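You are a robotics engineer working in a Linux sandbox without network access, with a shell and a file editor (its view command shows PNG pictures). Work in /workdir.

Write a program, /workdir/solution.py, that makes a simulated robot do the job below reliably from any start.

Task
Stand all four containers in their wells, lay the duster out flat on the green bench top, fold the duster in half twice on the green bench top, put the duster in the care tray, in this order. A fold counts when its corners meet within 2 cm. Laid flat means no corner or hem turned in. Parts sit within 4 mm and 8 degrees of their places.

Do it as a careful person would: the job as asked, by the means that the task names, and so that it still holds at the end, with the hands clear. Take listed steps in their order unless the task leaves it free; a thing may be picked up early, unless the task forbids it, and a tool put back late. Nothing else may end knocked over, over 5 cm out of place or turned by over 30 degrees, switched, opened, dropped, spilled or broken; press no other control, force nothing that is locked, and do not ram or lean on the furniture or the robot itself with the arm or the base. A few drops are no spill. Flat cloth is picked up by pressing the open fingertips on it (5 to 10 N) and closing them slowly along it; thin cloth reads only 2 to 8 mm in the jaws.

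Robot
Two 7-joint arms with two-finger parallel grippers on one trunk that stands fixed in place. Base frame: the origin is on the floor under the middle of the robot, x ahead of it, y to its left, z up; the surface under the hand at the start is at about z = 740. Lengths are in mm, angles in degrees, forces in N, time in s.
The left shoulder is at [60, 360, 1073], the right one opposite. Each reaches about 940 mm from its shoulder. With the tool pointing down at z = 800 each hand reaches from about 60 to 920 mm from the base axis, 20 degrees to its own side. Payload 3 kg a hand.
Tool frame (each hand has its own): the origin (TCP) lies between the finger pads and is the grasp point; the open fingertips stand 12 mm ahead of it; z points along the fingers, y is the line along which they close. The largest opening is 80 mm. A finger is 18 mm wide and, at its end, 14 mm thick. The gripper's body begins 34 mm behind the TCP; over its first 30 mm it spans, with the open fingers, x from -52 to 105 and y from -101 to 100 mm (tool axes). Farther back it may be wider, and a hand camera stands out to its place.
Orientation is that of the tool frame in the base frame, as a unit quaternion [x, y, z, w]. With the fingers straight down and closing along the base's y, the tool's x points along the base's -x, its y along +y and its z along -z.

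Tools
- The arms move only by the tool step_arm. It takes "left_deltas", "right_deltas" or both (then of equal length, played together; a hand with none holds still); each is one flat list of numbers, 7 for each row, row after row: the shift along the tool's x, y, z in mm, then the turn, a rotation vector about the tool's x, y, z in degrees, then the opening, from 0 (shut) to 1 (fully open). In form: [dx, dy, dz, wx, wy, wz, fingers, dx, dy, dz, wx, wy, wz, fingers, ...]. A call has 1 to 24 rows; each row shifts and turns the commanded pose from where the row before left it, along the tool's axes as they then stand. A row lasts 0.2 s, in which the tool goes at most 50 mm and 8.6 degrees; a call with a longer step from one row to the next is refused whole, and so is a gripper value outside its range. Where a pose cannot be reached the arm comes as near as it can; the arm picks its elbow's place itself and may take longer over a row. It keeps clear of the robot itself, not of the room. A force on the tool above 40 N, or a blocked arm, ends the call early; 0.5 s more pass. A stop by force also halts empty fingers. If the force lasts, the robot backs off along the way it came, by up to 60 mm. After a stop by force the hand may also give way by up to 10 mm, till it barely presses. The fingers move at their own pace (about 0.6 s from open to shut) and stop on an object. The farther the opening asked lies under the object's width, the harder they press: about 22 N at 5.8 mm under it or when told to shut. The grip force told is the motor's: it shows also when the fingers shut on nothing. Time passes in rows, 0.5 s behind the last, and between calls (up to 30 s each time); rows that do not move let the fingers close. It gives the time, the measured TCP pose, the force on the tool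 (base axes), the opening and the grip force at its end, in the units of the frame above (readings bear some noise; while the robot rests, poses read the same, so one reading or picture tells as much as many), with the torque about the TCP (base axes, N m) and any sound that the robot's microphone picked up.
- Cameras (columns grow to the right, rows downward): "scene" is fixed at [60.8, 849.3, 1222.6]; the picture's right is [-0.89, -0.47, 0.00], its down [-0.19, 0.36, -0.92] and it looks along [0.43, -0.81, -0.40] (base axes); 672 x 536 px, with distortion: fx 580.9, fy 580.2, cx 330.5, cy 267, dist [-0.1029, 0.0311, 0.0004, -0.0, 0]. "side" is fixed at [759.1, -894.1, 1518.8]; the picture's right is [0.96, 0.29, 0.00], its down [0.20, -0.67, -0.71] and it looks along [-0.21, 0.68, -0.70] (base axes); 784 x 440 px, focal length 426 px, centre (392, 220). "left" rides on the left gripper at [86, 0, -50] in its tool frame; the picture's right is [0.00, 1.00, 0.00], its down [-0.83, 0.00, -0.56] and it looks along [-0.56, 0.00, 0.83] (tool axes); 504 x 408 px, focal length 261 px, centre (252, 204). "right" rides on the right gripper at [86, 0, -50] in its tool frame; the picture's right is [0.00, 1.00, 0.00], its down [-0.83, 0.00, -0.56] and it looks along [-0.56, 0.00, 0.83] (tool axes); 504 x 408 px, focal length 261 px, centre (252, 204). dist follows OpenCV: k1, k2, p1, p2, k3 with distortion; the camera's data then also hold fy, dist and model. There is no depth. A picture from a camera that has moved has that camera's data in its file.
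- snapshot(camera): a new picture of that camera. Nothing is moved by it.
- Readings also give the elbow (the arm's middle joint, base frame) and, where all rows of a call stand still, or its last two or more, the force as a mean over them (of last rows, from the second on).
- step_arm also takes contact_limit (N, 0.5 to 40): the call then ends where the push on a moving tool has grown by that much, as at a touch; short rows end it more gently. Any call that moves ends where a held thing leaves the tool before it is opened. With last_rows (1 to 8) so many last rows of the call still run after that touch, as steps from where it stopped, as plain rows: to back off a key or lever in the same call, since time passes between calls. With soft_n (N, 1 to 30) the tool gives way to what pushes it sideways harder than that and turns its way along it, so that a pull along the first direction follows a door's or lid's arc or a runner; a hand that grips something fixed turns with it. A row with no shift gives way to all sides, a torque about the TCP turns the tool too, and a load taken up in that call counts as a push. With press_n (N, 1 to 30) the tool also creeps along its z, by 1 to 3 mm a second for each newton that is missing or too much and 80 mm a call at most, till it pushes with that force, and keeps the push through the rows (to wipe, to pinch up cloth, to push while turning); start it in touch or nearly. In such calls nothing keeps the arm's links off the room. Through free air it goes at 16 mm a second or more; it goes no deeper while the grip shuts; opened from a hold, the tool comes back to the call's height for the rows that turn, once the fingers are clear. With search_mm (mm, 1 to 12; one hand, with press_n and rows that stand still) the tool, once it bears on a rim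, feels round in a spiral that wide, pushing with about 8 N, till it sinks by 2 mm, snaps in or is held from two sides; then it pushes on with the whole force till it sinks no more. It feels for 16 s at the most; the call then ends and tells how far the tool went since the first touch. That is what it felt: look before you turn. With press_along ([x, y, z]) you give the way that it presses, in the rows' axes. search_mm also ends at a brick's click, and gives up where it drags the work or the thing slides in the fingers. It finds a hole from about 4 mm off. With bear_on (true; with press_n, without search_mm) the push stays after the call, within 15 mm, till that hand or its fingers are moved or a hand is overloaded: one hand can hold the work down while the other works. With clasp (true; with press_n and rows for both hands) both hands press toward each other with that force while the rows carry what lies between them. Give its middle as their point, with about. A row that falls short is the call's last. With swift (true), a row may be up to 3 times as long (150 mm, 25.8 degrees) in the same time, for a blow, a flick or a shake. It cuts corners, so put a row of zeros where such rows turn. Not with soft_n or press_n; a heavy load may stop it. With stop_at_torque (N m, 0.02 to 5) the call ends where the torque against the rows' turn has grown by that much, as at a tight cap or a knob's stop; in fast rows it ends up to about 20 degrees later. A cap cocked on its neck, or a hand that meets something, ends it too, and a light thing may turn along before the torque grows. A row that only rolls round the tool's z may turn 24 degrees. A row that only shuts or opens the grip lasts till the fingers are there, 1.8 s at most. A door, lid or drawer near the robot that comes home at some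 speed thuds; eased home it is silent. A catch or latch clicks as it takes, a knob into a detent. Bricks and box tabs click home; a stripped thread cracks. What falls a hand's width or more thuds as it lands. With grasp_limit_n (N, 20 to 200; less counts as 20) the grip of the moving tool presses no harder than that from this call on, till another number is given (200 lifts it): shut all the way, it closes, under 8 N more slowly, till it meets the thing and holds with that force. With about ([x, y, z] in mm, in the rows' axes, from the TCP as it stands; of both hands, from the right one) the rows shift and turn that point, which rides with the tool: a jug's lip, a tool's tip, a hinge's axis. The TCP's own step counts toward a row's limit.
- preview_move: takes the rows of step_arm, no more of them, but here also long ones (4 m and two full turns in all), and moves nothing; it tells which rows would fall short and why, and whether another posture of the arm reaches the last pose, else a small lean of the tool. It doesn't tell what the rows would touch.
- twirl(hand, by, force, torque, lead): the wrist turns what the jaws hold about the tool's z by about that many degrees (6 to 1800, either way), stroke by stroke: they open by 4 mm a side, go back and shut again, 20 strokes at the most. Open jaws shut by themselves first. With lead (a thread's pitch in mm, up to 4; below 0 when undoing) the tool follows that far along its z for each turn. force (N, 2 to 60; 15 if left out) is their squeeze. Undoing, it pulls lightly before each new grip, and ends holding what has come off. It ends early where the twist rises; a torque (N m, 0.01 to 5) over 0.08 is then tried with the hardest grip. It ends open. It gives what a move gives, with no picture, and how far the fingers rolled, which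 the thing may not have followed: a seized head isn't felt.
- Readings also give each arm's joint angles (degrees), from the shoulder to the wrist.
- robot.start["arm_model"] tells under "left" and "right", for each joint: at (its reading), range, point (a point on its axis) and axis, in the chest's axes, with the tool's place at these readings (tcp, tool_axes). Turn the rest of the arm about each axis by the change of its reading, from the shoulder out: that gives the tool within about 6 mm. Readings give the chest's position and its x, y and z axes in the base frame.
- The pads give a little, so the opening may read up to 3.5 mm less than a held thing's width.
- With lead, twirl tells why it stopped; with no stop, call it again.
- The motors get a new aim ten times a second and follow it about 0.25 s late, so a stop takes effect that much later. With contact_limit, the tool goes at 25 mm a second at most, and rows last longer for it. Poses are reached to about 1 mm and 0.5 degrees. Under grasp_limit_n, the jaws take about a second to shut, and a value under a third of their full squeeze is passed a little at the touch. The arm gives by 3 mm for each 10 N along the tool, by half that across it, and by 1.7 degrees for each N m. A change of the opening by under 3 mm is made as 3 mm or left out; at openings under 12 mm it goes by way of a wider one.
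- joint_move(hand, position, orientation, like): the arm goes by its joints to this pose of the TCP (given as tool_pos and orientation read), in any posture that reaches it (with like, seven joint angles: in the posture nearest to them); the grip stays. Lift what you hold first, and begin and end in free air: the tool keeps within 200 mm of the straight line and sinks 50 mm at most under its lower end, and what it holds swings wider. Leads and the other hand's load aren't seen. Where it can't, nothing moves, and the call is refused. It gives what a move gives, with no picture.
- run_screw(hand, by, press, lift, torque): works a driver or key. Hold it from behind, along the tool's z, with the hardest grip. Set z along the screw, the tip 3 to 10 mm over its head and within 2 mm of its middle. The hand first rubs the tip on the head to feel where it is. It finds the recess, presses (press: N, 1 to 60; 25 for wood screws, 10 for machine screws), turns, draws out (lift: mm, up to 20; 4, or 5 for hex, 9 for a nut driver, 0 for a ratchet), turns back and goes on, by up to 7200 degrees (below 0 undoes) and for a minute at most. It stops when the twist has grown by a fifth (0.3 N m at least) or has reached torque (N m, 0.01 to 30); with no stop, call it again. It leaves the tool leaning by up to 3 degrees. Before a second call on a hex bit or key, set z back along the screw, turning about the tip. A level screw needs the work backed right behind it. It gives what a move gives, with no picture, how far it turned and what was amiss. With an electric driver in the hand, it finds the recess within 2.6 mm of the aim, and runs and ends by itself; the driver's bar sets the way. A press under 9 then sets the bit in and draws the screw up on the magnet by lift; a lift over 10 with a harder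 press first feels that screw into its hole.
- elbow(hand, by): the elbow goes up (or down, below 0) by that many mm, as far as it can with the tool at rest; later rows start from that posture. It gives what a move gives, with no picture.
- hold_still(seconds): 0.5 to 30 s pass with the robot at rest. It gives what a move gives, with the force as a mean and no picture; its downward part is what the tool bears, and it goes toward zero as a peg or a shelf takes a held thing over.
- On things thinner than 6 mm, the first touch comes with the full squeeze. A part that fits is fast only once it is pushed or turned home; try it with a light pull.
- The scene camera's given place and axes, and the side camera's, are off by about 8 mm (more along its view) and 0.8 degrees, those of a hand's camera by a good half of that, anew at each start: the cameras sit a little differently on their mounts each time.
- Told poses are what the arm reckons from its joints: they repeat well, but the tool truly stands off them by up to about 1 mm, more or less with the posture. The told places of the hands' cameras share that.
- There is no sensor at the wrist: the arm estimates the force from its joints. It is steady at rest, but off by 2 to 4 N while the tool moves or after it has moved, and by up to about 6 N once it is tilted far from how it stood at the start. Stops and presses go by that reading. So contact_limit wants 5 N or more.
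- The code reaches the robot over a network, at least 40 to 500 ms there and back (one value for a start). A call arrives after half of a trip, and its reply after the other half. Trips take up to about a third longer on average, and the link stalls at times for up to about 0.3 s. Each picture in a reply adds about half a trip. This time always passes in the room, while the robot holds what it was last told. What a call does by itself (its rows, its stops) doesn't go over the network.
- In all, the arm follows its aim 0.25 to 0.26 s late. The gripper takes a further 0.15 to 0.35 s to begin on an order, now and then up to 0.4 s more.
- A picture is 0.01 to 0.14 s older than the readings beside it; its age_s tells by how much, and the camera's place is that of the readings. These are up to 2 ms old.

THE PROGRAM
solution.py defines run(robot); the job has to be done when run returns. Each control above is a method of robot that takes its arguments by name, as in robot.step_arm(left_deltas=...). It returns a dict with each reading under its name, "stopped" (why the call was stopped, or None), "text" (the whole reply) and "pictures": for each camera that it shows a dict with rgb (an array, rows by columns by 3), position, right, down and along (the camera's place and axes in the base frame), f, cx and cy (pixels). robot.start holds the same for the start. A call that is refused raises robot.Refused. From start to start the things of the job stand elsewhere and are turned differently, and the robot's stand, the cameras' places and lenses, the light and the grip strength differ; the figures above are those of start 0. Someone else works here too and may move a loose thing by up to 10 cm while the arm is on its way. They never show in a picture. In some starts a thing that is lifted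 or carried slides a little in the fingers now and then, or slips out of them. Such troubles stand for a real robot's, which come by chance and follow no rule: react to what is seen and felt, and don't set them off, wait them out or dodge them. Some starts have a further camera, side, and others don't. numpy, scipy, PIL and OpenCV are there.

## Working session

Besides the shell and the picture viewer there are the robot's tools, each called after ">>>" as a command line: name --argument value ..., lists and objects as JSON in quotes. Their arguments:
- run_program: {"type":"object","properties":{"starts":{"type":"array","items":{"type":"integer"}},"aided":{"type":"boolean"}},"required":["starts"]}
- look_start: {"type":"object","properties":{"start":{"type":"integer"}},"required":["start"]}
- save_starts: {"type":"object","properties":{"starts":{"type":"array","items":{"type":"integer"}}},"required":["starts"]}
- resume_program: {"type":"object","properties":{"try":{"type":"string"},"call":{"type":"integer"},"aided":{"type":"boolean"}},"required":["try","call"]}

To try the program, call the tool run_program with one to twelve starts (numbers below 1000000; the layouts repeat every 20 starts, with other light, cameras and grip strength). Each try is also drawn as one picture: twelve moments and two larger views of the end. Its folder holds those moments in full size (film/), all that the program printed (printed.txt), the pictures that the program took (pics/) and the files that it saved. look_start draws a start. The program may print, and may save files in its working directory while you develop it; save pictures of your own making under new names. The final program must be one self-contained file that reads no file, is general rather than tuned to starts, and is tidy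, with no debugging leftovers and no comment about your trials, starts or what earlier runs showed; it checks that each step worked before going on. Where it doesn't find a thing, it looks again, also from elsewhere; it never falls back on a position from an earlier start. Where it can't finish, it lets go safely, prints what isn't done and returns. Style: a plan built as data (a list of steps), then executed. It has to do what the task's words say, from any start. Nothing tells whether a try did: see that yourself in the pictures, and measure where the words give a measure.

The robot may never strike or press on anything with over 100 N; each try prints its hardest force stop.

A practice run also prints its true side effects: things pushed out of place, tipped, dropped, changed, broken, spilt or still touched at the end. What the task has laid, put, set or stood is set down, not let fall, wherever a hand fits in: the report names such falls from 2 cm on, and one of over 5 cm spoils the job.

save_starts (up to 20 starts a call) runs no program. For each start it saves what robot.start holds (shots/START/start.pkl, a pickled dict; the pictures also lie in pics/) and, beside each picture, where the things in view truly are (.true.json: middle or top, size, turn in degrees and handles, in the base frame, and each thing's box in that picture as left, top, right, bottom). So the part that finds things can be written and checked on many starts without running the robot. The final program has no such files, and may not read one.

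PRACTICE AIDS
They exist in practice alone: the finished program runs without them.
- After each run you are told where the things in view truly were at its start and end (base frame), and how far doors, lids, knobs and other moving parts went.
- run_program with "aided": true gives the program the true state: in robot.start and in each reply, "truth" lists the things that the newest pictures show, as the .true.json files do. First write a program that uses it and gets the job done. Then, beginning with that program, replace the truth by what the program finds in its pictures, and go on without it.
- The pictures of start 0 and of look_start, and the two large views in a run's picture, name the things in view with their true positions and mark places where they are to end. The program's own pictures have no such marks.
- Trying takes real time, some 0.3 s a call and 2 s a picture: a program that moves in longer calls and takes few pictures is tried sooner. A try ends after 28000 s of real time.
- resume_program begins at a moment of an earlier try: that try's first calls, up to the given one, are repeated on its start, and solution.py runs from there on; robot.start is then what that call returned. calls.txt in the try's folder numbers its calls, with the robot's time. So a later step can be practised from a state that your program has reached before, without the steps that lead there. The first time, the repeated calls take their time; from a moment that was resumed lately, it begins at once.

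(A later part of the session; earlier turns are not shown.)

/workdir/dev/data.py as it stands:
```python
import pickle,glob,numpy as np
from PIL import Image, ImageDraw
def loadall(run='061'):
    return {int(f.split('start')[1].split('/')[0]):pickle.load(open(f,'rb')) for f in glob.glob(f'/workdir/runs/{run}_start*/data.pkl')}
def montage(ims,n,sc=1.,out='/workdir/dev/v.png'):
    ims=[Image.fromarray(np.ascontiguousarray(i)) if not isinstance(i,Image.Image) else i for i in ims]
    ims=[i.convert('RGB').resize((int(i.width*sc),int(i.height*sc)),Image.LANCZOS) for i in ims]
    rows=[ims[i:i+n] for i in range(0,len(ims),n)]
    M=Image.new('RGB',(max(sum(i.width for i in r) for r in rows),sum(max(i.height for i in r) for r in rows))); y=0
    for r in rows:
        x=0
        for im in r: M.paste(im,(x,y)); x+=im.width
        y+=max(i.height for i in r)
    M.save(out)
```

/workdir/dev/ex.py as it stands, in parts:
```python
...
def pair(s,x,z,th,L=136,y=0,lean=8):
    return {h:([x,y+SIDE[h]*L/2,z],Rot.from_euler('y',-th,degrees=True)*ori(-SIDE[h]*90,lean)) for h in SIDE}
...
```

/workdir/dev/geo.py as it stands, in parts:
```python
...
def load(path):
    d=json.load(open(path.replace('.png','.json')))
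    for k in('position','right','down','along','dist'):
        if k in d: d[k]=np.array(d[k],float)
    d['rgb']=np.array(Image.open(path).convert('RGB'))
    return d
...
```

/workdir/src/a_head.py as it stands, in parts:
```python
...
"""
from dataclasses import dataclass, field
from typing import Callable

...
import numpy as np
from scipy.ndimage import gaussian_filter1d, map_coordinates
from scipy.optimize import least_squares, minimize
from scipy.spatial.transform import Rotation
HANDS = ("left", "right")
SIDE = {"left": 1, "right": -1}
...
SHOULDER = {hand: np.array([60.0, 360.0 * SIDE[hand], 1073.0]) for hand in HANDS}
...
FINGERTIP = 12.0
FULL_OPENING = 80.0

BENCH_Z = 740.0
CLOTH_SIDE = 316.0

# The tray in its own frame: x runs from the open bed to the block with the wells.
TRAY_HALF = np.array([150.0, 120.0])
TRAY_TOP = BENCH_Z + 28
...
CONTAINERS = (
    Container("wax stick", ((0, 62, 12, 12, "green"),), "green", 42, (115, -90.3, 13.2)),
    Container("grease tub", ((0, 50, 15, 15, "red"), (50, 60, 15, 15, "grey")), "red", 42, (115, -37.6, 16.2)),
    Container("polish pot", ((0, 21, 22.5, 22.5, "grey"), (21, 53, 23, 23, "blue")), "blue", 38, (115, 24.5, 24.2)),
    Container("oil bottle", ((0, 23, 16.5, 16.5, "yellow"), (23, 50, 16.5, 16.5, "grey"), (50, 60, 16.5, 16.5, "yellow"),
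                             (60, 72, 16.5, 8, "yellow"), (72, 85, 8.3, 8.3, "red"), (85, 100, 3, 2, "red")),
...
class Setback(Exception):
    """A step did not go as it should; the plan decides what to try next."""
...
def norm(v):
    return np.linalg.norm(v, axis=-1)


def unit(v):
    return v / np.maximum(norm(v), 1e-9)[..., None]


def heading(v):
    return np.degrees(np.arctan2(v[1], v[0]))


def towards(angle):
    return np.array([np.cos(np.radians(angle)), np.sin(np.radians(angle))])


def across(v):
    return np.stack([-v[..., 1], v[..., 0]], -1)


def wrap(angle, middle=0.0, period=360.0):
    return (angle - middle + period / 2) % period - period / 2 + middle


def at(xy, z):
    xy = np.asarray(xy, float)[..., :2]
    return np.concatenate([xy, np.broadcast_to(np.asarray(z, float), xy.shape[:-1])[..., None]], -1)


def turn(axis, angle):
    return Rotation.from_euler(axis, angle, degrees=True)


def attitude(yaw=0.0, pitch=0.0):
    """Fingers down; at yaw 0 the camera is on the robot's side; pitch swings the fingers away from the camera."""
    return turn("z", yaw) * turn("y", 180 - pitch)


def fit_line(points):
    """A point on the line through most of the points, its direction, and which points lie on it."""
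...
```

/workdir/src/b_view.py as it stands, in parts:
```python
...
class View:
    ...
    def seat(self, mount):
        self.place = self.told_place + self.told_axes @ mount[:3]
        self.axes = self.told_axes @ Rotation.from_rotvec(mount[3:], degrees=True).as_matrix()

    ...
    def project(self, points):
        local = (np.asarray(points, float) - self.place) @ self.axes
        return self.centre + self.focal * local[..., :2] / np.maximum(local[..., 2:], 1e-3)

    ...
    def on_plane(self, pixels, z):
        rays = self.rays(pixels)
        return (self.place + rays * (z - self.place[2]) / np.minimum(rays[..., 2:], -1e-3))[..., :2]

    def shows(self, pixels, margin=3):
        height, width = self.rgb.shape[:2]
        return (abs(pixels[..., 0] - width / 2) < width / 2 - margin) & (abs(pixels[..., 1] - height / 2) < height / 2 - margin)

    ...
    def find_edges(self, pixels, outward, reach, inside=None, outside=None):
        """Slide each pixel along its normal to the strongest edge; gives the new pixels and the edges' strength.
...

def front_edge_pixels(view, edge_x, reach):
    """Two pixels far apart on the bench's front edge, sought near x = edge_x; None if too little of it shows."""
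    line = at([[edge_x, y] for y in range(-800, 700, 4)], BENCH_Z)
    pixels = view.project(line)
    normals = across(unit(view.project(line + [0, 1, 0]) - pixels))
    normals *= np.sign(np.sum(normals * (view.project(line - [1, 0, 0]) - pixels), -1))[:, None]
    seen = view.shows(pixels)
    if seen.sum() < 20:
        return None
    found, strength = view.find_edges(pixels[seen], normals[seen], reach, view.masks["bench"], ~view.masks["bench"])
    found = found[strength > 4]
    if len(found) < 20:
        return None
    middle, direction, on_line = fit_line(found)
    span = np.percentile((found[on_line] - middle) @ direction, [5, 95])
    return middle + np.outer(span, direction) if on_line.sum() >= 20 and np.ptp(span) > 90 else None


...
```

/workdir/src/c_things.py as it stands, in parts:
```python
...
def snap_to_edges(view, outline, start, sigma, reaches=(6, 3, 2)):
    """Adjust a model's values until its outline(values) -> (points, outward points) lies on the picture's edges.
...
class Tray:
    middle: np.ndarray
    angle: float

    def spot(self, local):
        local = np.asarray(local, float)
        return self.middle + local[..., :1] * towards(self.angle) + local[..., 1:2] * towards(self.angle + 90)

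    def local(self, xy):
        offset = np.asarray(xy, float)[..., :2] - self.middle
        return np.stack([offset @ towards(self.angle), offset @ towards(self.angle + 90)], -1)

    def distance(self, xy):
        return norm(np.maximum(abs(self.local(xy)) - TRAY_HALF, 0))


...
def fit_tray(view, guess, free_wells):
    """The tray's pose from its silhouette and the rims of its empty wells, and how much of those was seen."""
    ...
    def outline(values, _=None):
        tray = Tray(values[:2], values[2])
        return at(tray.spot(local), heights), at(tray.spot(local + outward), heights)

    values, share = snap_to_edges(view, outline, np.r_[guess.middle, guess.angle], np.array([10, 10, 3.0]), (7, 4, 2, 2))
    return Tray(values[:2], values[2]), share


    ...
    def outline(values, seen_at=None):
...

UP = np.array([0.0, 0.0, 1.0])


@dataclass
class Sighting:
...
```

View /workdir/dev/v.png

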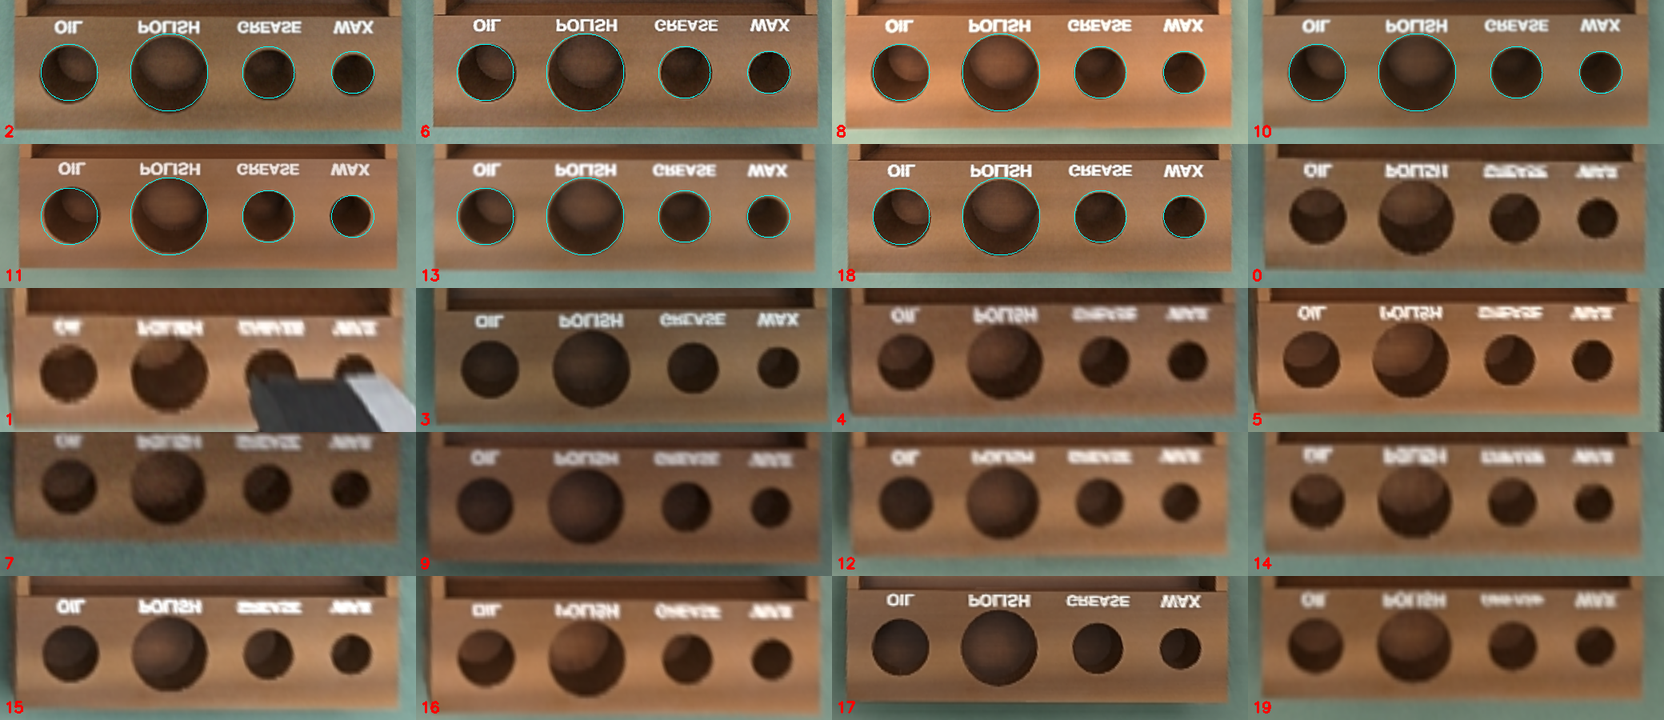

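```bash
cd /workdir; grep -l "left the tool" runs/00*/printed.txt runs/01[0-3]*/printed.txt | head -30; for f in $(grep -l "left the tool" runs/00*/printed.txt runs/01[0-3]*/printed.txt | head -12); do echo $f; grep -n -m2 "left the tool" $f | cut -c1-110; done; ls runs | cut -c1-3 | uniq -c | awk '$1>1'; python - <<'EOF'
import pickle
print([ (pickle.load(open(f'/workdir/shots/{k}/start.pkl','rb'))['pictures']['right']['f']) for k in range(20)])
EOF
```

```text
runs/003_start0/printed.txt
runs/007_start0/printed.txt
runs/008_start0/printed.txt
runs/009_start0/printed.txt
runs/011_start0/printed.txt
runs/011_start1/printed.txt
runs/011_start2/printed.txt
runs/011_start4/printed.txt
runs/011_start5/printed.txt
runs/003_start0/printed.txt
2:   stopped: stopped in row 4 (left hand): the held thing left the tool; the commanded pose is now the measur
runs/007_start0/printed.txt
5:   stopped: stopped in row 3 (left hand): the held thing left the tool; the commanded pose is now the measur
runs/008_start0/printed.txt
1:   stopped: stopped in row 8 (left hand): the held thing left the tool; the commanded pose is now the measur
runs/009_start0/printed.txt
4:   stopped: stopped in row 3 (left hand): the held thing left the tool; the commanded pose is now the measur
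runs/011_start0/printed.txt
5:   stopped: stopped in row 4 (left hand): the held thing left the tool; the commanded pose is now the measur
runs/011_start1/printed.txt
30:   stopped: stopped in row 10 (left hand): the held thing left the tool; the commanded pose is now the meas
runs/011_start2/printed.txt
2:   stopped: stopped in row 4 (left hand): the held thing left the tool; the commanded pose is now the measur
runs/011_start4/printed.txt
4:   stopped: stopped in row 5 (left hand): the held thing left the tool; the commanded pose is now the measur
runs/011_start5/printed.txt
21:   stopped: stopped in row 4 (right hand): the held thing left the tool; the commanded pose is now the meas
      4 010
     12 011
      8 061
[261.3, 261.3, 261.3, 261.3, 261.3, 261.3, 261.3, 261.3, 261.3, 261.3, 261.3, 261.3, 261.3, 261.3, 261.3, 261.3, 261.3, 261.3, 261.3, 261.3]
```

```bash
cd /workdir/dev; python - <<'EOF'
from data import *
ims=[]
for r in ['011_start4','011_start3','011_start7','011_start10']:
    fs=sorted(glob.glob(f'../runs/{r}/d*.png'))[:7]; ims+=[Image.open(f) for f in fs]+[Image.new('RGB',(440,440))]*(7-len(fs))
ims+=[Image.open(f) for r in('012','013','014','015') for f in sorted(glob.glob(f'../runs/{r}_start4/d*.png'))][:7]
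montage(ims,7,.62)
EOF
cat ../runs/012_start4/solution.py ../runs/015_start4/solution.py; cat ../runs/022_start4/solution.py
```

```text
import sys; sys.path.insert(0,'/workdir/dev')
from ex import *
def run(robot):
    b=E(robot); b.setup()
    o=b.look('right',b.centre(),'a'); C=corners(b)[:,:2]
    jobs,away=b.hem_jobs(o,C[2],C[3],b.gap,(14,14)); print(jobs,away)
    b.pinches(jobs,'hem')
    L=np.linalg.norm(jobs['left'][0]-jobs['right'][0])
    b.lay(L-3,away,270)
    b.go('left',b.pos('left')+[0,0,0],rest=1)
    b.open_pressed(['left','right'],.9); b.tr('opened')
    b.view('b')
import sys; sys.path.insert(0,'/workdir/dev')
from ex import *
def run(robot):
    b=E(robot); b.setup(); b.snap('left'); L=283; H=['left','right']
    def pose(h,x,z):
        tilt=np.clip((x-690)/4,0,28)*np.clip((z-790)/150,0,1)
        return ([x,b.yc+SIDE[h]*L/2,z],Rot.from_euler('y',-tilt,degrees=True)*ori(-SIDE[h]*90))
    def mv(*pts,step=22,rest=1): b.path(step=step,rest=rest,**{h:[pose(h,*p) for p in pts] for h in H})
    mv((765,1010),(560,805),(525,785)); b.snap('left'); b.tr('a')
    mv((527,772),(535,758),step=5); b.snap('left'); b.tr('c')
    b.wipe({h:np.array([-40,0]) for h in H},5,10); b.snap('left'); b.tr('d')
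    b.open_pressed(H,.9,shift=(-40,0,0)); b.snap('left'); b.tr('opened')
    b.path(**{h:[(b.pos(h)+[0,0,30],)] for h in H},rest=2); b.snap('left'); b.tr('up')
    b.view('b')
import sys; sys.path.insert(0,'/workdir/dev')
from ex import *
def run(robot):
    b=E(robot); b.setup(); b.snap('right'); H=['left','right']
    C=corners(b)[:,:2]; l=(C[1]+C[2])/2; r=(C[0]+C[3])/2; t=unit(l-r)
    b.pinch_bar((l+r)/2,ang(t),np.linalg.norm(l-r)-26,'f1')
    b.edgefold(20); b.view('f1')
    C=corners(b)[:,:2]; l=(C[1]+C[2])/2; r=(C[0]+C[3])/2; t=unit(l-r); n=np.array([t[1],-t[0]]); m=(l+r)/2
    b.turn(m+n*79,ang(t),(b.xf+168,0),0); b.view('t')
    C=corners(b)[:,:2]; l=(C[1]+C[2])/2; r=(C[0]+C[3])/2; t=unit(l-r); n=np.array([t[1],-t[0]]); m=(l+r)/2
    b.go('right',[500,-200,950],ori(45))
    b.pinch_bar(m+n*79,ang(-n),134,'f2')
    b.edgefold(0)
    b.bars(300,((b.xf+200,0),90,900))
    b.view('f2')
```

View /workdir/dev/v.png

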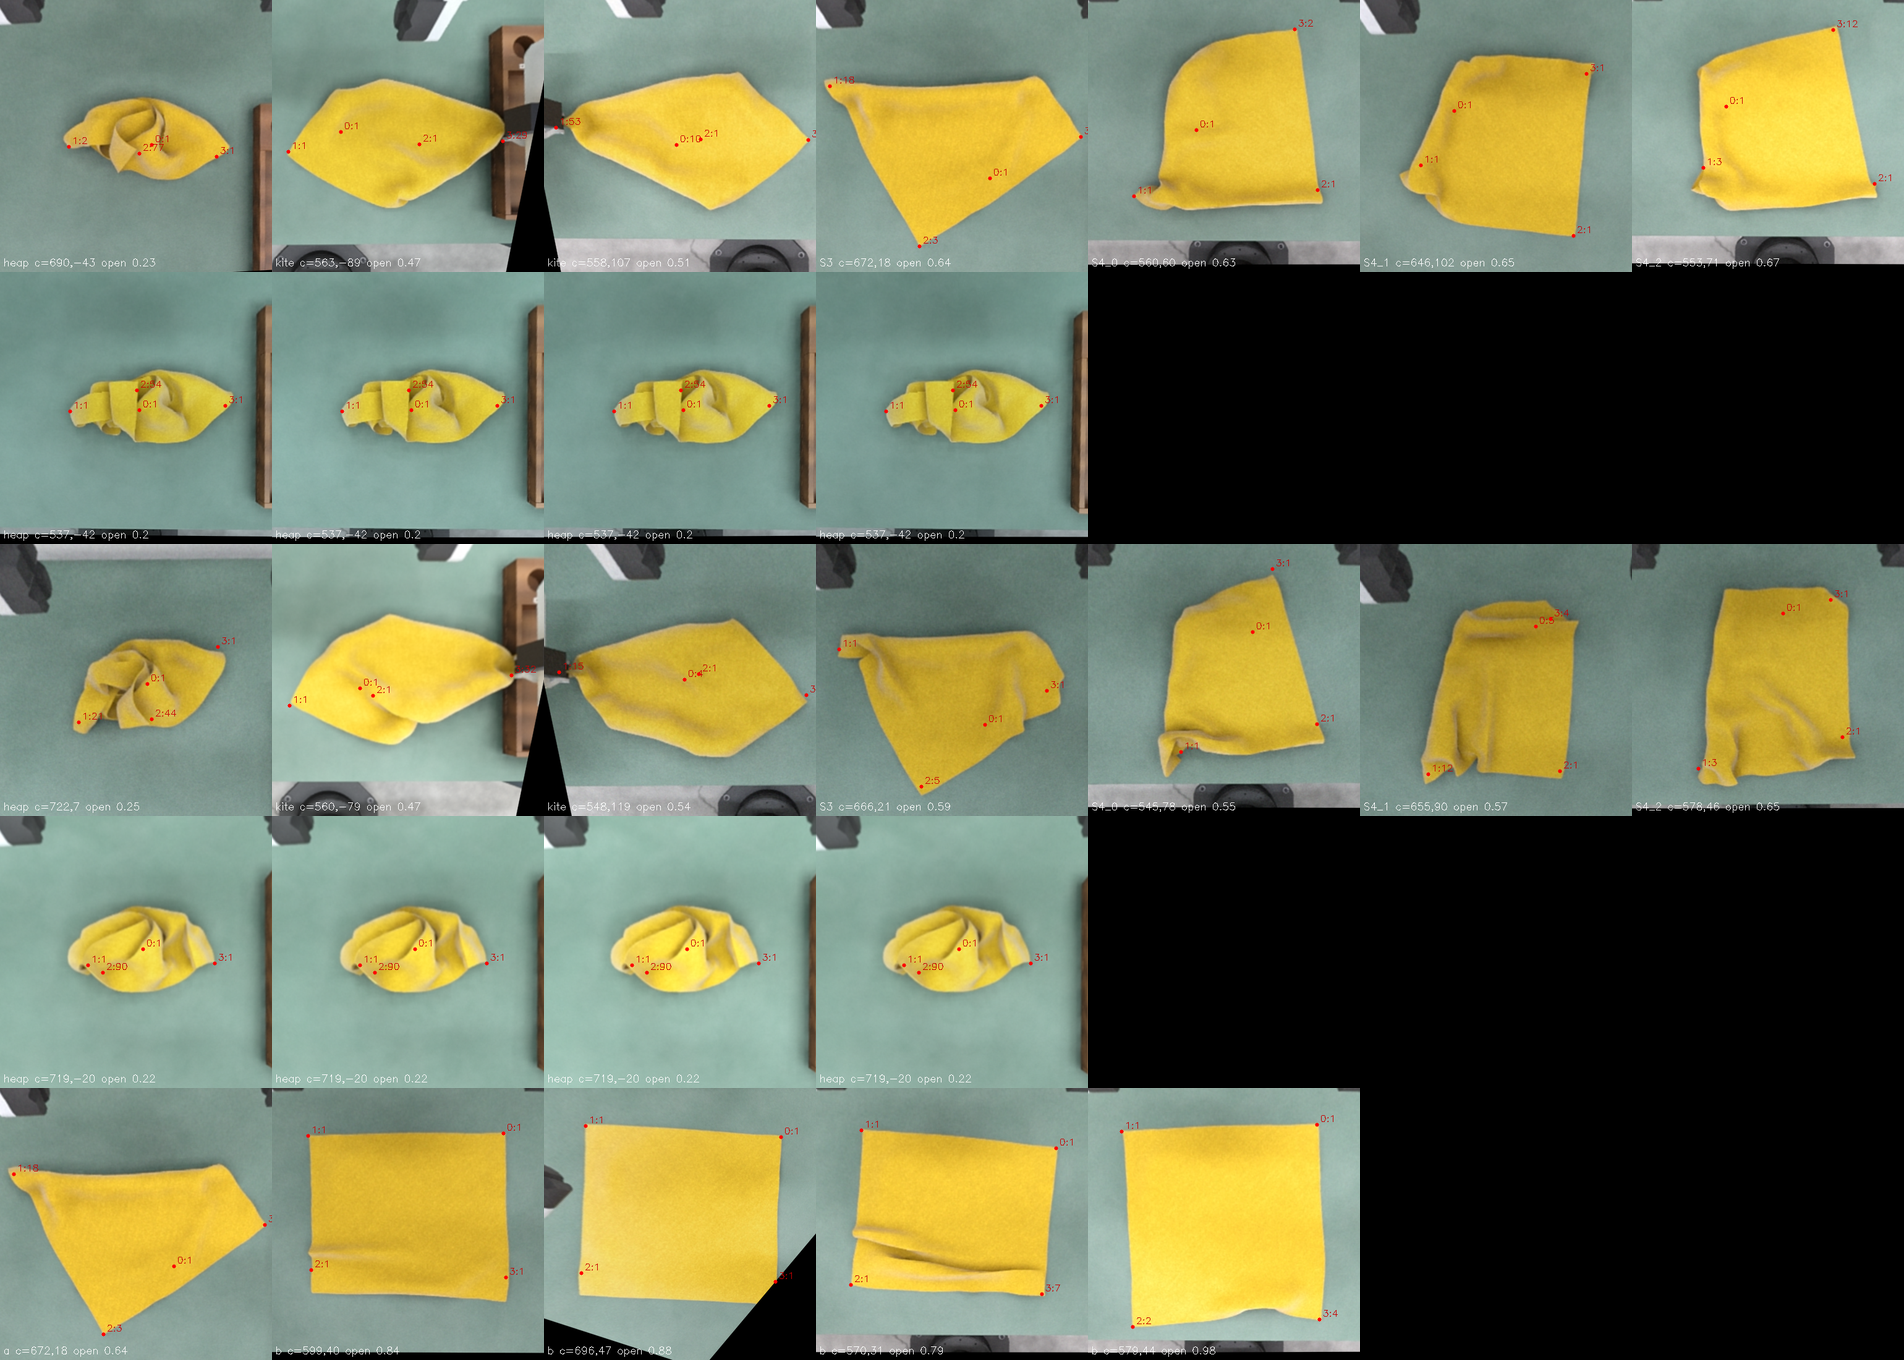

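```bash
cd /workdir; for s in 3 10; do cut -c1-170 runs/011_start$s/printed.txt | head -8; done; python - <<'EOF'
import json,glob
for f in sorted(glob.glob('/workdir/runs/011_start*/log.jsonl')):
    L=[json.loads(l) for l in open(f)]
    print(f.split('/')[3],L[0]['gap'],L[0]['press'],L[0]['n'],' '.join(f"{l['tag']}:{l['w']}" for l in L[:12]))
EOF
```

```text
gap 52 press 10 n 5
   stopped: stopped in row 13 (left hand): the force on the tool passed its limit at 40 N (the readings are from after the stop); the commanded pose is now the measured o
   53 cleared: (534,-47,1) (532,65,1) (566,-43,54) (541,-186,1) top 65 open 0.2 w 66.1,80.0 Fy -1.0,-0.1 rt 60
   58 heap: (534,-47,1) (532,65,1) (566,-43,54) (541,-186,1) top 65 open 0.2 w 80.0,80.0 Fy 0.4,-1.5 rt 68
   stopped: stopped in row 6 (right hand): the force on the tool passed its limit at 40 N (the readings are from after the stop); the commanded pose is now the measured o
   stopped: stopped in row 3 (right hand): the force on the tool passed its limit at 40 N (the readings are from after the stop); the commanded pose is now the measured o
   pinch heap right [ 672.7 -395. ] err [ 0.2 -0.1] z,F,T [779.9   9.8  -0.1] w 25.6 0.0
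   78 heap: (534,-47,1) (532,65,1) (566,-43,54) (541,-186,1) top 65 open 0.2 w 80.0,80.0 Fy 0.9,-1.1 rt 90
gap 64 press 6 n 5
   stopped: stopped in row 5 (left hand): the force on the tool passed its limit at 40 N (the readings are from after the stop); the commanded pose is now the measured on
   stopped: stopped in row 14 (left hand): the force on the tool passed its limit at 48 N (the readings are from after the stop); the commanded pose is now the measured o
   stopped: stopped in row 5 (left hand): the force on the tool passed its limit at 40 N (the readings are from after the stop); the commanded pose is now the measured on
   stopped: stopped in row 9 (left hand): the force on the tool passed its limit at 51 N (the readings are from after the stop); the commanded pose is now the measured on
   53 cleared: (724,-31,1) (698,58,1) (686,34,90) (701,-147,1) top 90 open 0.22 w 66.3,80.1 Fy -1.6,-0.6 rt 60
   60 heap: (724,-31,1) (698,58,1) (686,34,90) (701,-147,1) top 90 open 0.22 w 80.1,80.1 Fy -2.4,1.0 rt 67
   stopped: stopped in row 6 (right hand): the force on the tool passed its limit at 40 N (the readings are from after the stop); the commanded pose is now the measured o
011_start0 52 6 12 heap:0.0 heap:0.0 heap:0.0 heap:0.0
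011_start1 64 10 12 heap:2.4 Q:4.5 hem0:2.6 hem0:3.5 hem1:2.6 hem1:5.1 hem2:2.7 hem2:3.4 heap:12.6 tip:0.0 heap:5.1 tip:2.6
011_start10 64 6 5 heap:0.0 heap:0.0 heap:0.0 heap:0.0
011_start11 76 10 5 heap:0.0 heap:0.0 heap:0.0 heap:0.0
011_start2 76 6 5 heap:0.0 heap:3.6 tip:2.6 Q:2.4 hem0:3.6 hem0:2.6 hem1:4.8 hem1:2.7 hem2:4.6 hem2:2.4 heap:0.0 heap:0.0
011_start3 52 10 5 heap:0.0 heap:0.0 heap:0.0 heap:0.0
011_start4 64 6 12 heap:4.4 tip:2.4 Q:2.4 hem0:3.6 hem0:2.4 hem1:3.2 hem1:2.4 hem2:4.0 hem2:2.4 heap:6.8 tip:2.0 Q:0.0
011_start5 76 10 12 heap:0.0 heap:2.0 tip:6.4 Q:21.5 heap:4.6 Q:0.0 Q:0.0
011_start6 52 6 5 heap:4.3 tip:0.0 heap:5.3 Q:0.0 Q:0.0 heap:7.9 tip:3.6 Q:0.0 Q:3.6
011_start7 64 10 5 heap:2.6 tip:2.9 Q:1.9 hem0:4.2 hem0:2.2 hem1:4.5 hem1:2.6 hem2:3.8 hem2:2.9 heap:3.2 tip:2.6 Q:0.0
011_start9 52 10 12 heap:12.9 tip:3.9 Q:0.0 Q:0.0 heap:3.1 Q:0.0 Q:0.0 heap:3.9 Q:0.0 Q:0.0 heap:3.1 tip:2.3
```

```bash
cd /workdir/src; python - <<'EOF'
s=open('b_view.py').read()
i=s.index('def front_edge_pixels')
s=s[:i]+'''def bench_pixels(view):
    """The bench top's points in this picture."""
    mask = cv2.morphologyEx(view.masks["bench"].astype(np.uint8), cv2.MORPH_OPEN, np.ones((5, 5), np.uint8))
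    count, labels, stats, _ = cv2.connectedComponentsWithStats(mask)
    rows, columns = np.nonzero(np.isin(labels, [k for k in range(1, count) if stats[k, 4] > 4000]))
    return view.on_plane(np.stack([columns, rows], -1) + 0.5, BENCH_Z)


def bench_edge(view, outward, position):
    """Two pixels far apart on the bench's edge that faces outward, sought near position; None if too little shows."""
    outward = np.array(outward, float)
    line = at(abs(outward) * position + np.outer(np.arange(-1100, 1100, 4), across(outward)), BENCH_Z)
    pixels = view.project(line)
    normals = across(unit(view.project(line + at(across(outward), 0)) - pixels))
    normals *= np.sign(np.sum(normals * (view.project(line + at(outward, 0)) - pixels), -1))[:, None]
    seen = view.shows(pixels)
    if seen.sum() < 20 or (view.place - line[0])[:2] @ outward > 0:
        return None
    found, strength = view.find_edges(pixels[seen], normals[seen], 18, view.masks["bench"], ~view.masks["bench"])
    found = found[strength > 4]
    if len(found) < 20:
        return None
    middle, direction, on_line = fit_line(found)
    span = np.percentile((found[on_line] - middle) @ direction, [5, 95])
    return middle + np.outer(span, direction) if on_line.sum() >= 20 and np.ptp(span) > 90 else None

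'''
open('b_view.py','w').write(s)
s=open('c_things.py').read()
s=s.replace('''    middle: np.ndarray
    angle: float

    def spot''','''    middle: np.ndarray
    angle: float
    lift: float = 0.0       # how much higher than it is the tray seems in the picture it was fitted to

    def spot''')
s=s.replace('''        return at(tray.spot(local), heights), at(tray.spot(local + outward), heights)

    values, share = snap_to_edges(view, outline, np.r_[guess.middle, guess.angle], np.array([10, 10, 3.0]), (7, 4, 2, 2))
    return Tray(values[:2], values[2]), share
''','''        return at(tray.spot(local), heights + values[3]), at(tray.spot(local + outward), heights + values[3])

    values, share = snap_to_edges(view, outline, np.r_[guess.middle, guess.angle, 0], np.array([10, 10, 3, 3.0]), (8, 5, 3, 2))
    return Tray(values[:2], values[2], values[3]), share


def fit_mount(views, front, end, tray):
    """How a camera sits on its mount, from how its views disagree about the bench's edges and the tray.

    Gives the mount and where this camera then sees the front edge and the left end.
    """
    corners = TRAY_HALF * [[1, 1], [1, -1], [-1, -1], [-1, 1]]
    edges, trays = [], []
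    for view in views:
        for axis, outward, position in ((0, (-1, 0), front), (1, (0, 1), end)):
            pixels = bench_edge(view, outward, position)
            if pixels is not None:
                edges.append((view, axis, pixels))
        if view.shows(view.project(at(tray.spot(corners * 0.6), TRAY_TOP))).all():
            seen, share = fit_tray(view, tray, [container.well for container in CONTAINERS])
            if share > 0.6:
                trays.append((view, view.project(at(seen.spot(corners), TRAY_TOP + seen.lift))))
    if sum(axis == 0 for _, axis, _ in edges) < 4:
        raise Setback("the bench's front edge was not seen often enough")
    start = np.r_[np.zeros(6), front, end, tray.middle, tray.angle]

    def misfit(values):
        for view in views:
            view.seat(values[:6])
        errors = [view.on_plane(pixels, BENCH_Z)[:, axis] - values[6 + axis] for view, axis, pixels in edges]
        errors += [(view.on_plane(pixels, TRAY_TOP) - Tray(values[8:10], values[10]).spot(corners)).ravel() / 1.5
                   for view, pixels in trays]
        return np.r_[np.concatenate(errors) / 0.6, (values - start) / [4, 4, 5, 0.5, 0.5, 0.5, 30, 30, 30, 30, 10]]

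    values = least_squares(misfit, start, loss="soft_l1", f_scale=2).x
    return values[:6], values[6], values[7]
''')
open('c_things.py','w').write(s)
EOF
cat > d_cloth.py <<'EOF'

# ---------------------------------------------------------------- finding the duster

@dataclass
class Box:
    """A rectangle-like outline; its corners run anticlockwise from the one behind and to the right of its heading."""
    corners: np.ndarray
    stray: float            # how far the outline strays from the four straight sides
    blunt: float            # how far the outline stays from the corners

    @property
    def middle(self):
        return self.corners.mean(0)

    @property
    def angle(self):
        a, b, c, d = self.corners
        return heading(b + c - a - d - across(c + d - a - b))

    @property
    def lengths(self):
        return norm(self.corners[[1, 2]] - self.corners[[0, 3]])

    @property
    def widths(self):
        return norm(self.corners[[3, 2]] - self.corners[[0, 1]])

    def measures(self, length, width, slack):
        return abs(self.lengths - length).max() < slack and abs(self.widths - width).max() < slack


class Cloth:
    """The duster's outline on the bench, anticlockwise in steps of 2 mm."""

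    def __init__(self, view, z=BENCH_Z + 2):
        mask = cv2.morphologyEx(view.masks["yellow"].astype(np.uint8), cv2.MORPH_OPEN, np.ones((3, 3), np.uint8))
        contours = cv2.findContours(mask, cv2.RETR_EXTERNAL, cv2.CHAIN_APPROX_NONE)[0]
        contour = max(contours, key=cv2.contourArea, default=None)
        if contour is None or cv2.contourArea(contour) < 1500:
            raise Setback("the duster is not in sight")
        pixels = gaussian_filter1d(contour[:, 0] + 0.5, 1.0, axis=0, mode="wrap")
        self.whole = view.shows(pixels, 4).all() and pixels[:, 1].max() < FINGER_ROW
        normals = unit(across(np.roll(pixels, -2, 0) - np.roll(pixels, 2, 0)))
        found, strength = view.find_edges(pixels, normals, 2)
        pixels = gaussian_filter1d(np.where(strength[:, None] > 4, found, pixels), 1.0, axis=0, mode="wrap")
        points = view.on_plane(np.vstack([pixels, pixels[:1]]), z)
        run = np.r_[0, np.cumsum(norm(np.diff(points, axis=0)))]
        self.outline = np.stack([np.interp(np.arange(0, run[-1], 2), run, points[:, k]) for k in (0, 1)], -1)
        moments = cv2.moments(self.outline.astype(np.float32))
        self.area = moments["m00"]
        self.middle = np.array([moments["m10"], moments["m01"]]) / self.area
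        if cv2.contourArea(self.outline.astype(np.float32), True) < 0:
            self.outline = self.outline[::-1]

    def depth(self, xy):
        return cv2.pointPolygonTest(self.outline.astype(np.float32), (float(xy[0]), float(xy[1])), True)

    def farthest(self, scores):
        return self.outline[np.argmax(scores)]

    def pinch_spot(self, wish, ridge):
        """The spot nearest to wish where both fingertips bear on cloth when they pinch up a ridge in this direction."""
        offsets = np.stack(np.meshgrid(*[np.arange(-60, 61, 2)] * 2), -1).reshape(-1, 2)
        finger = across(ridge) * (PINCH_OPENING / 2 + 2)
        for offset in offsets[np.argsort(norm(offsets))]:
            if min(self.depth(wish + offset + finger), self.depth(wish + offset - finger)) >= 5:
                return wish + offset
        return wish

    def angles(self, arm):
        """The inner angle at each point of the outline, between the points so many mm before and after it."""
        before, after = (np.roll(self.outline, k * arm // 2, 0) - self.outline for k in (1, -1))
        return (heading(before.T) - heading(after.T)) % 360

    def corners(self):
        sharpness = self.angles(16) + self.angles(40)
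        return np.nonzero((sharpness < 250) & (sharpness == minimum_filter1d(sharpness, 31, mode="wrap")))[0]

    def hems(self):
        """Whole straight hems between two square corners, as (flaws, first corner, second corner), best first."""
        square = abs(self.angles(24) - 90) / 2 + abs(self.angles(60) - 90) / 2
        hems = []
        for first, second in permutations(self.corners(), 2):
            arc = np.roll(self.outline, -first, 0)[:(second - first) % len(self.outline) + 1]
            chord = arc[-1] - arc[0]
            bow = abs((arc - arc[0]) @ across(unit(chord))).max()
            skew = max(square[first], square[second])
            if -22 < norm(chord) - CLOTH_SIDE < 12 and bow < 18 and skew < 25:
                hems.append((abs(norm(chord) - CLOTH_SIDE + 3) + bow + skew, arc[0], arc[-1]))
        return sorted(hems, key=lambda hem: hem[0])

    def box(self, near_angle):
        """The four straight sides that fit the outline, headed as nearly along near_angle as they allow."""
        rough = cv2.boxPoints(cv2.minAreaRect(self.outline.astype(np.float32))).astype(float)
        angle = wrap(heading(rough[1] - rough[0]), near_angle, 90)
        normals = np.stack([towards(angle + 90 * k) for k in (-1, 0, 1, 2)])
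        gaps = (rough @ normals.T).max(0) - self.outline @ normals.T
        lines, stray = [], 0.0
        for side in range(4):
            points = self.outline[(gaps.argmin(1) == side) & (gaps[:, side - 1] > 15) & (gaps[:, side - 3] > 15)]
            if len(points) < 5:
                return Box(rough, np.inf, np.inf)
            middle = points.mean(0)
            normal = np.linalg.svd(points - middle, full_matrices=False)[2][1]
            lines.append(np.r_[normal, middle @ normal])
            stray = max(stray, abs((points - middle) @ normal).max())
        pairs = [np.array([lines[side - 1], lines[side]]) for side in range(4)]
        corners = np.array([np.linalg.lstsq(pair[:, :2], pair[:, 2], rcond=None)[0] for pair in pairs])
        return Box(corners, stray, max(norm(self.outline - corner).min() for corner in corners))

    def lies_flat(self):
        box = self.box(0)
        return box.measures(CLOTH_SIDE, CLOTH_SIDE, 9) and box.stray < 9 and box.blunt < 8

EOF
cat > e_arms.py <<'EOF'

# ---------------------------------------------------------------- moving the arms

@dataclass
class Pose:
    """Where a hand is to go; what is left out stays as it is."""
    place: np.ndarray = None
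    attitude: Rotation = None
    opening: float = None

    def shifted(self, shift):
        return Pose(self.place + shift, self.attitude, self.opening)


def reaches(hand, pose):
    return norm(pose.place - pose.attitude.apply([0, 0, WRIST]) - SHOULDER[hand]) < WRIST_REACH


def leaning(hand, pose):
    """The pose with the fingers leant away from the shoulder as far as it takes to reach it."""
    axis = at(-across(unit((pose.place - SHOULDER[hand])[:2])), 0)
    for angle in range(0, 32, 2):
        leant = Pose(pose.place, Rotation.from_rotvec(axis * angle, degrees=True) * pose.attitude, pose.opening)
        if reaches(hand, leant):
            break
    return leant


def yaw_of(hand, rotation):
    return wrap(heading(rotation.apply([0, 1, 0])) - 90, YAW_MIDDLE[hand])


def between(hand, start, end, share):
    """A pose part of the way; the hand turns the way round that its wrist allows."""
    yaws = [yaw_of(hand, pose.attitude) for pose in (start, end)]
    first, last = (turn("z", -yaw) * pose.attitude for yaw, pose in zip(yaws, (start, end)))
    lean = first * Rotation.from_rotvec((first.inv() * last).as_rotvec() * share)
    return Pose(start.place + (end.place - start.place) * share, turn("z", np.interp(share, (0, 1), yaws)) * lean, end.opening)


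class Arms:
    def __init__(self, robot):
        self.robot = robot
        self.reading = dict(robot.start)
        self.opening = {hand: FULL_OPENING for hand in HANDS}

    def pose(self, hand):
        return Pose(np.array(self.reading[hand + "_tool_pos"], float),
                    Rotation.from_quat(self.reading[hand + "_orientation"]), self.opening[hand])

    def place(self, hand):
        return self.pose(hand).place

    def width(self, hand):
        return self.reading[hand + "_grip_width"]

    def holds(self, hand):
        return self.opening[hand] == 0 and self.width(hand) > 0.6

    def call(self, tool, **arguments):
        reply = getattr(self.robot, tool)(**arguments)
        self.reading.update(reply)
        return reply

    def play(self, tracks, **options):
        """Run whole poses, one for each row and hand; gives the reason if the robot stopped early."""
        rows = {}
        for hand, track in tracks.items():
            rows[hand] = [[*a.attitude.inv().apply(b.place - a.place),
                           *(a.attitude.inv() * b.attitude).as_rotvec(degrees=True), b.opening / FULL_OPENING]
                          for a, b in zip([self.pose(hand)] + track, track)]
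        for first in range(0, len(track), 24):
            deltas = {hand + "_deltas": np.ravel(rows[hand][first:first + 24]).tolist() for hand in rows}
            stopped = self.call("step_arm", **deltas, **options)["stopped"]
            self.opening.update({hand: tracks[hand][:first + 24][-1].opening for hand in tracks})
            if stopped:
                return stopped
        return None

    def tracks(self, ways, step, rest):
        """Cut the hands' ways into rows; the ways' legs are run together."""
        tracks = {hand: [self.pose(hand)] for hand in ways}
        for leg in zip(*ways.values()):
            ends, rows = {}, 1
            for hand, wish in zip(ways, leg):
                start = tracks[hand][-1]
                ends[hand] = Pose(*(old if new is None else new for old, new in zip(vars(start).values(), vars(wish).values())))
                tenth = between(hand, start, ends[hand], 0.1)
                rows = max(rows, norm(ends[hand].place - start.place) / step,
                           np.degrees((start.attitude.inv() * tenth.attitude).magnitude()) * 10 / 7.8)
            shares = np.linspace(0, 1, int(np.ceil(rows)) + 1)[1:]
            for hand in ways:
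                start = tracks[hand][-1]
                tracks[hand] += [between(hand, start, ends[hand], share) for share in shares]
        return {hand: track[1:] + track[-1:] * rest for hand, track in tracks.items()}

    def move(self, ways, step=45, rest=0, slack=8):
        """Move along the ways, hand -> poses, by so many mm a row, and make sure that the hands got there."""
        tracks = self.tracks(ways, step, rest)
        stopped = self.play(tracks)
        if stopped:
            raise Setback(stopped)
        for hand, track in tracks.items():
            if norm(self.place(hand) - track[-1].place) > slack:
                raise Setback(f"the {hand} hand fell short of {track[-1].place.round()}")

    def go(self, hand, *poses, **options):
        self.move({hand: poses}, **options)

    def rise(self, hands, by, step=30):
        self.move({hand: [Pose(self.place(hand) + UP * by)] for hand in hands}, step, slack=np.inf)

    def travel(self, goals, height=TRAVEL_Z, rest=0):
        """Up clear of everything on the bench, across, and down to the goals, hand -> pose."""
        def raised(place):
            return at(place, max(place[2], height))

        ways = {hand: [Pose(raised(self.place(hand))), Pose(raised(goal.place), goal.attitude, goal.opening), goal]
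                for hand, goal in goals.items()}
        self.move(ways, rest=rest)

    def park(self, *hands):
        goals = {hand: Pose(np.array([430.0, SIDE[hand] * 470, 1050]), attitude(-SIDE[hand] * 60), FULL_OPENING) for hand in hands}
        goals = {hand: goal for hand, goal in goals.items() if norm(self.place(hand) - goal.place) > 20}
        if goals:
            self.travel(goals)

    def touch(self, hand, shift):
        """Move by shift at most, gently, and tell whether the hand met something."""
        return bool(self.play(self.tracks({hand: [Pose(self.place(hand) + shift)]}, 4, 0), contact_limit=6))

    def shut_pressing(self, hands, force):
        """Press the open fingertips on what is under them and shut them slowly along it."""
        for _ in range(3):
            openings = {hand: np.interp(range(16), (7, 13), (min(self.opening[hand], self.width(hand)), 0)) for hand in hands}
            tracks = {hand: [replace(self.pose(hand), opening=opening) for opening in openings[hand]] for hand in hands}
            if not self.play(tracks, press_n=force):
                return
            self.opening.update({hand: self.width(hand) for hand in hands})

EOF
python - <<'EOF'
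s=open('/workdir/src/a_head.py').read()
s=s.replace("from dataclasses import dataclass, field\nfrom typing","from dataclasses import dataclass, replace\nfrom itertools import permutations, product\nfrom typing")
s=s.replace("map_coordinates\nfrom","map_coordinates, minimum_filter1d\nfrom")
s=s.replace("FULL_OPENING = 80.0\n","""FULL_OPENING = 80.0
WRIST = 228.0                                   # from the TCP back to the wrist
WRIST_REACH = 790.0
YAW_MIDDLE = {"left": -65, "right": 55}         # each hand can turn about 160 degrees either way from here
FINGER_ROW = 272                                # below this row the fingers stand in a hand camera's picture
UP = np.array([0.0, 0.0, 1.0])
""").replace("CLOTH_SIDE = 316.0\n","TRAVEL_Z = BENCH_Z + 150\nCLOTH_SIDE = 316.0\nPINCH_OPENING = 64.0\n")
open('/workdir/src/a_head.py','w').write(s)
s=open('/workdir/src/c_things.py').read().replace("UP = np.array([0.0, 0.0, 1.0])\n\n\n","")
open('/workdir/src/c_things.py','w').write(s)
EOF
```

```text
(no output)
```

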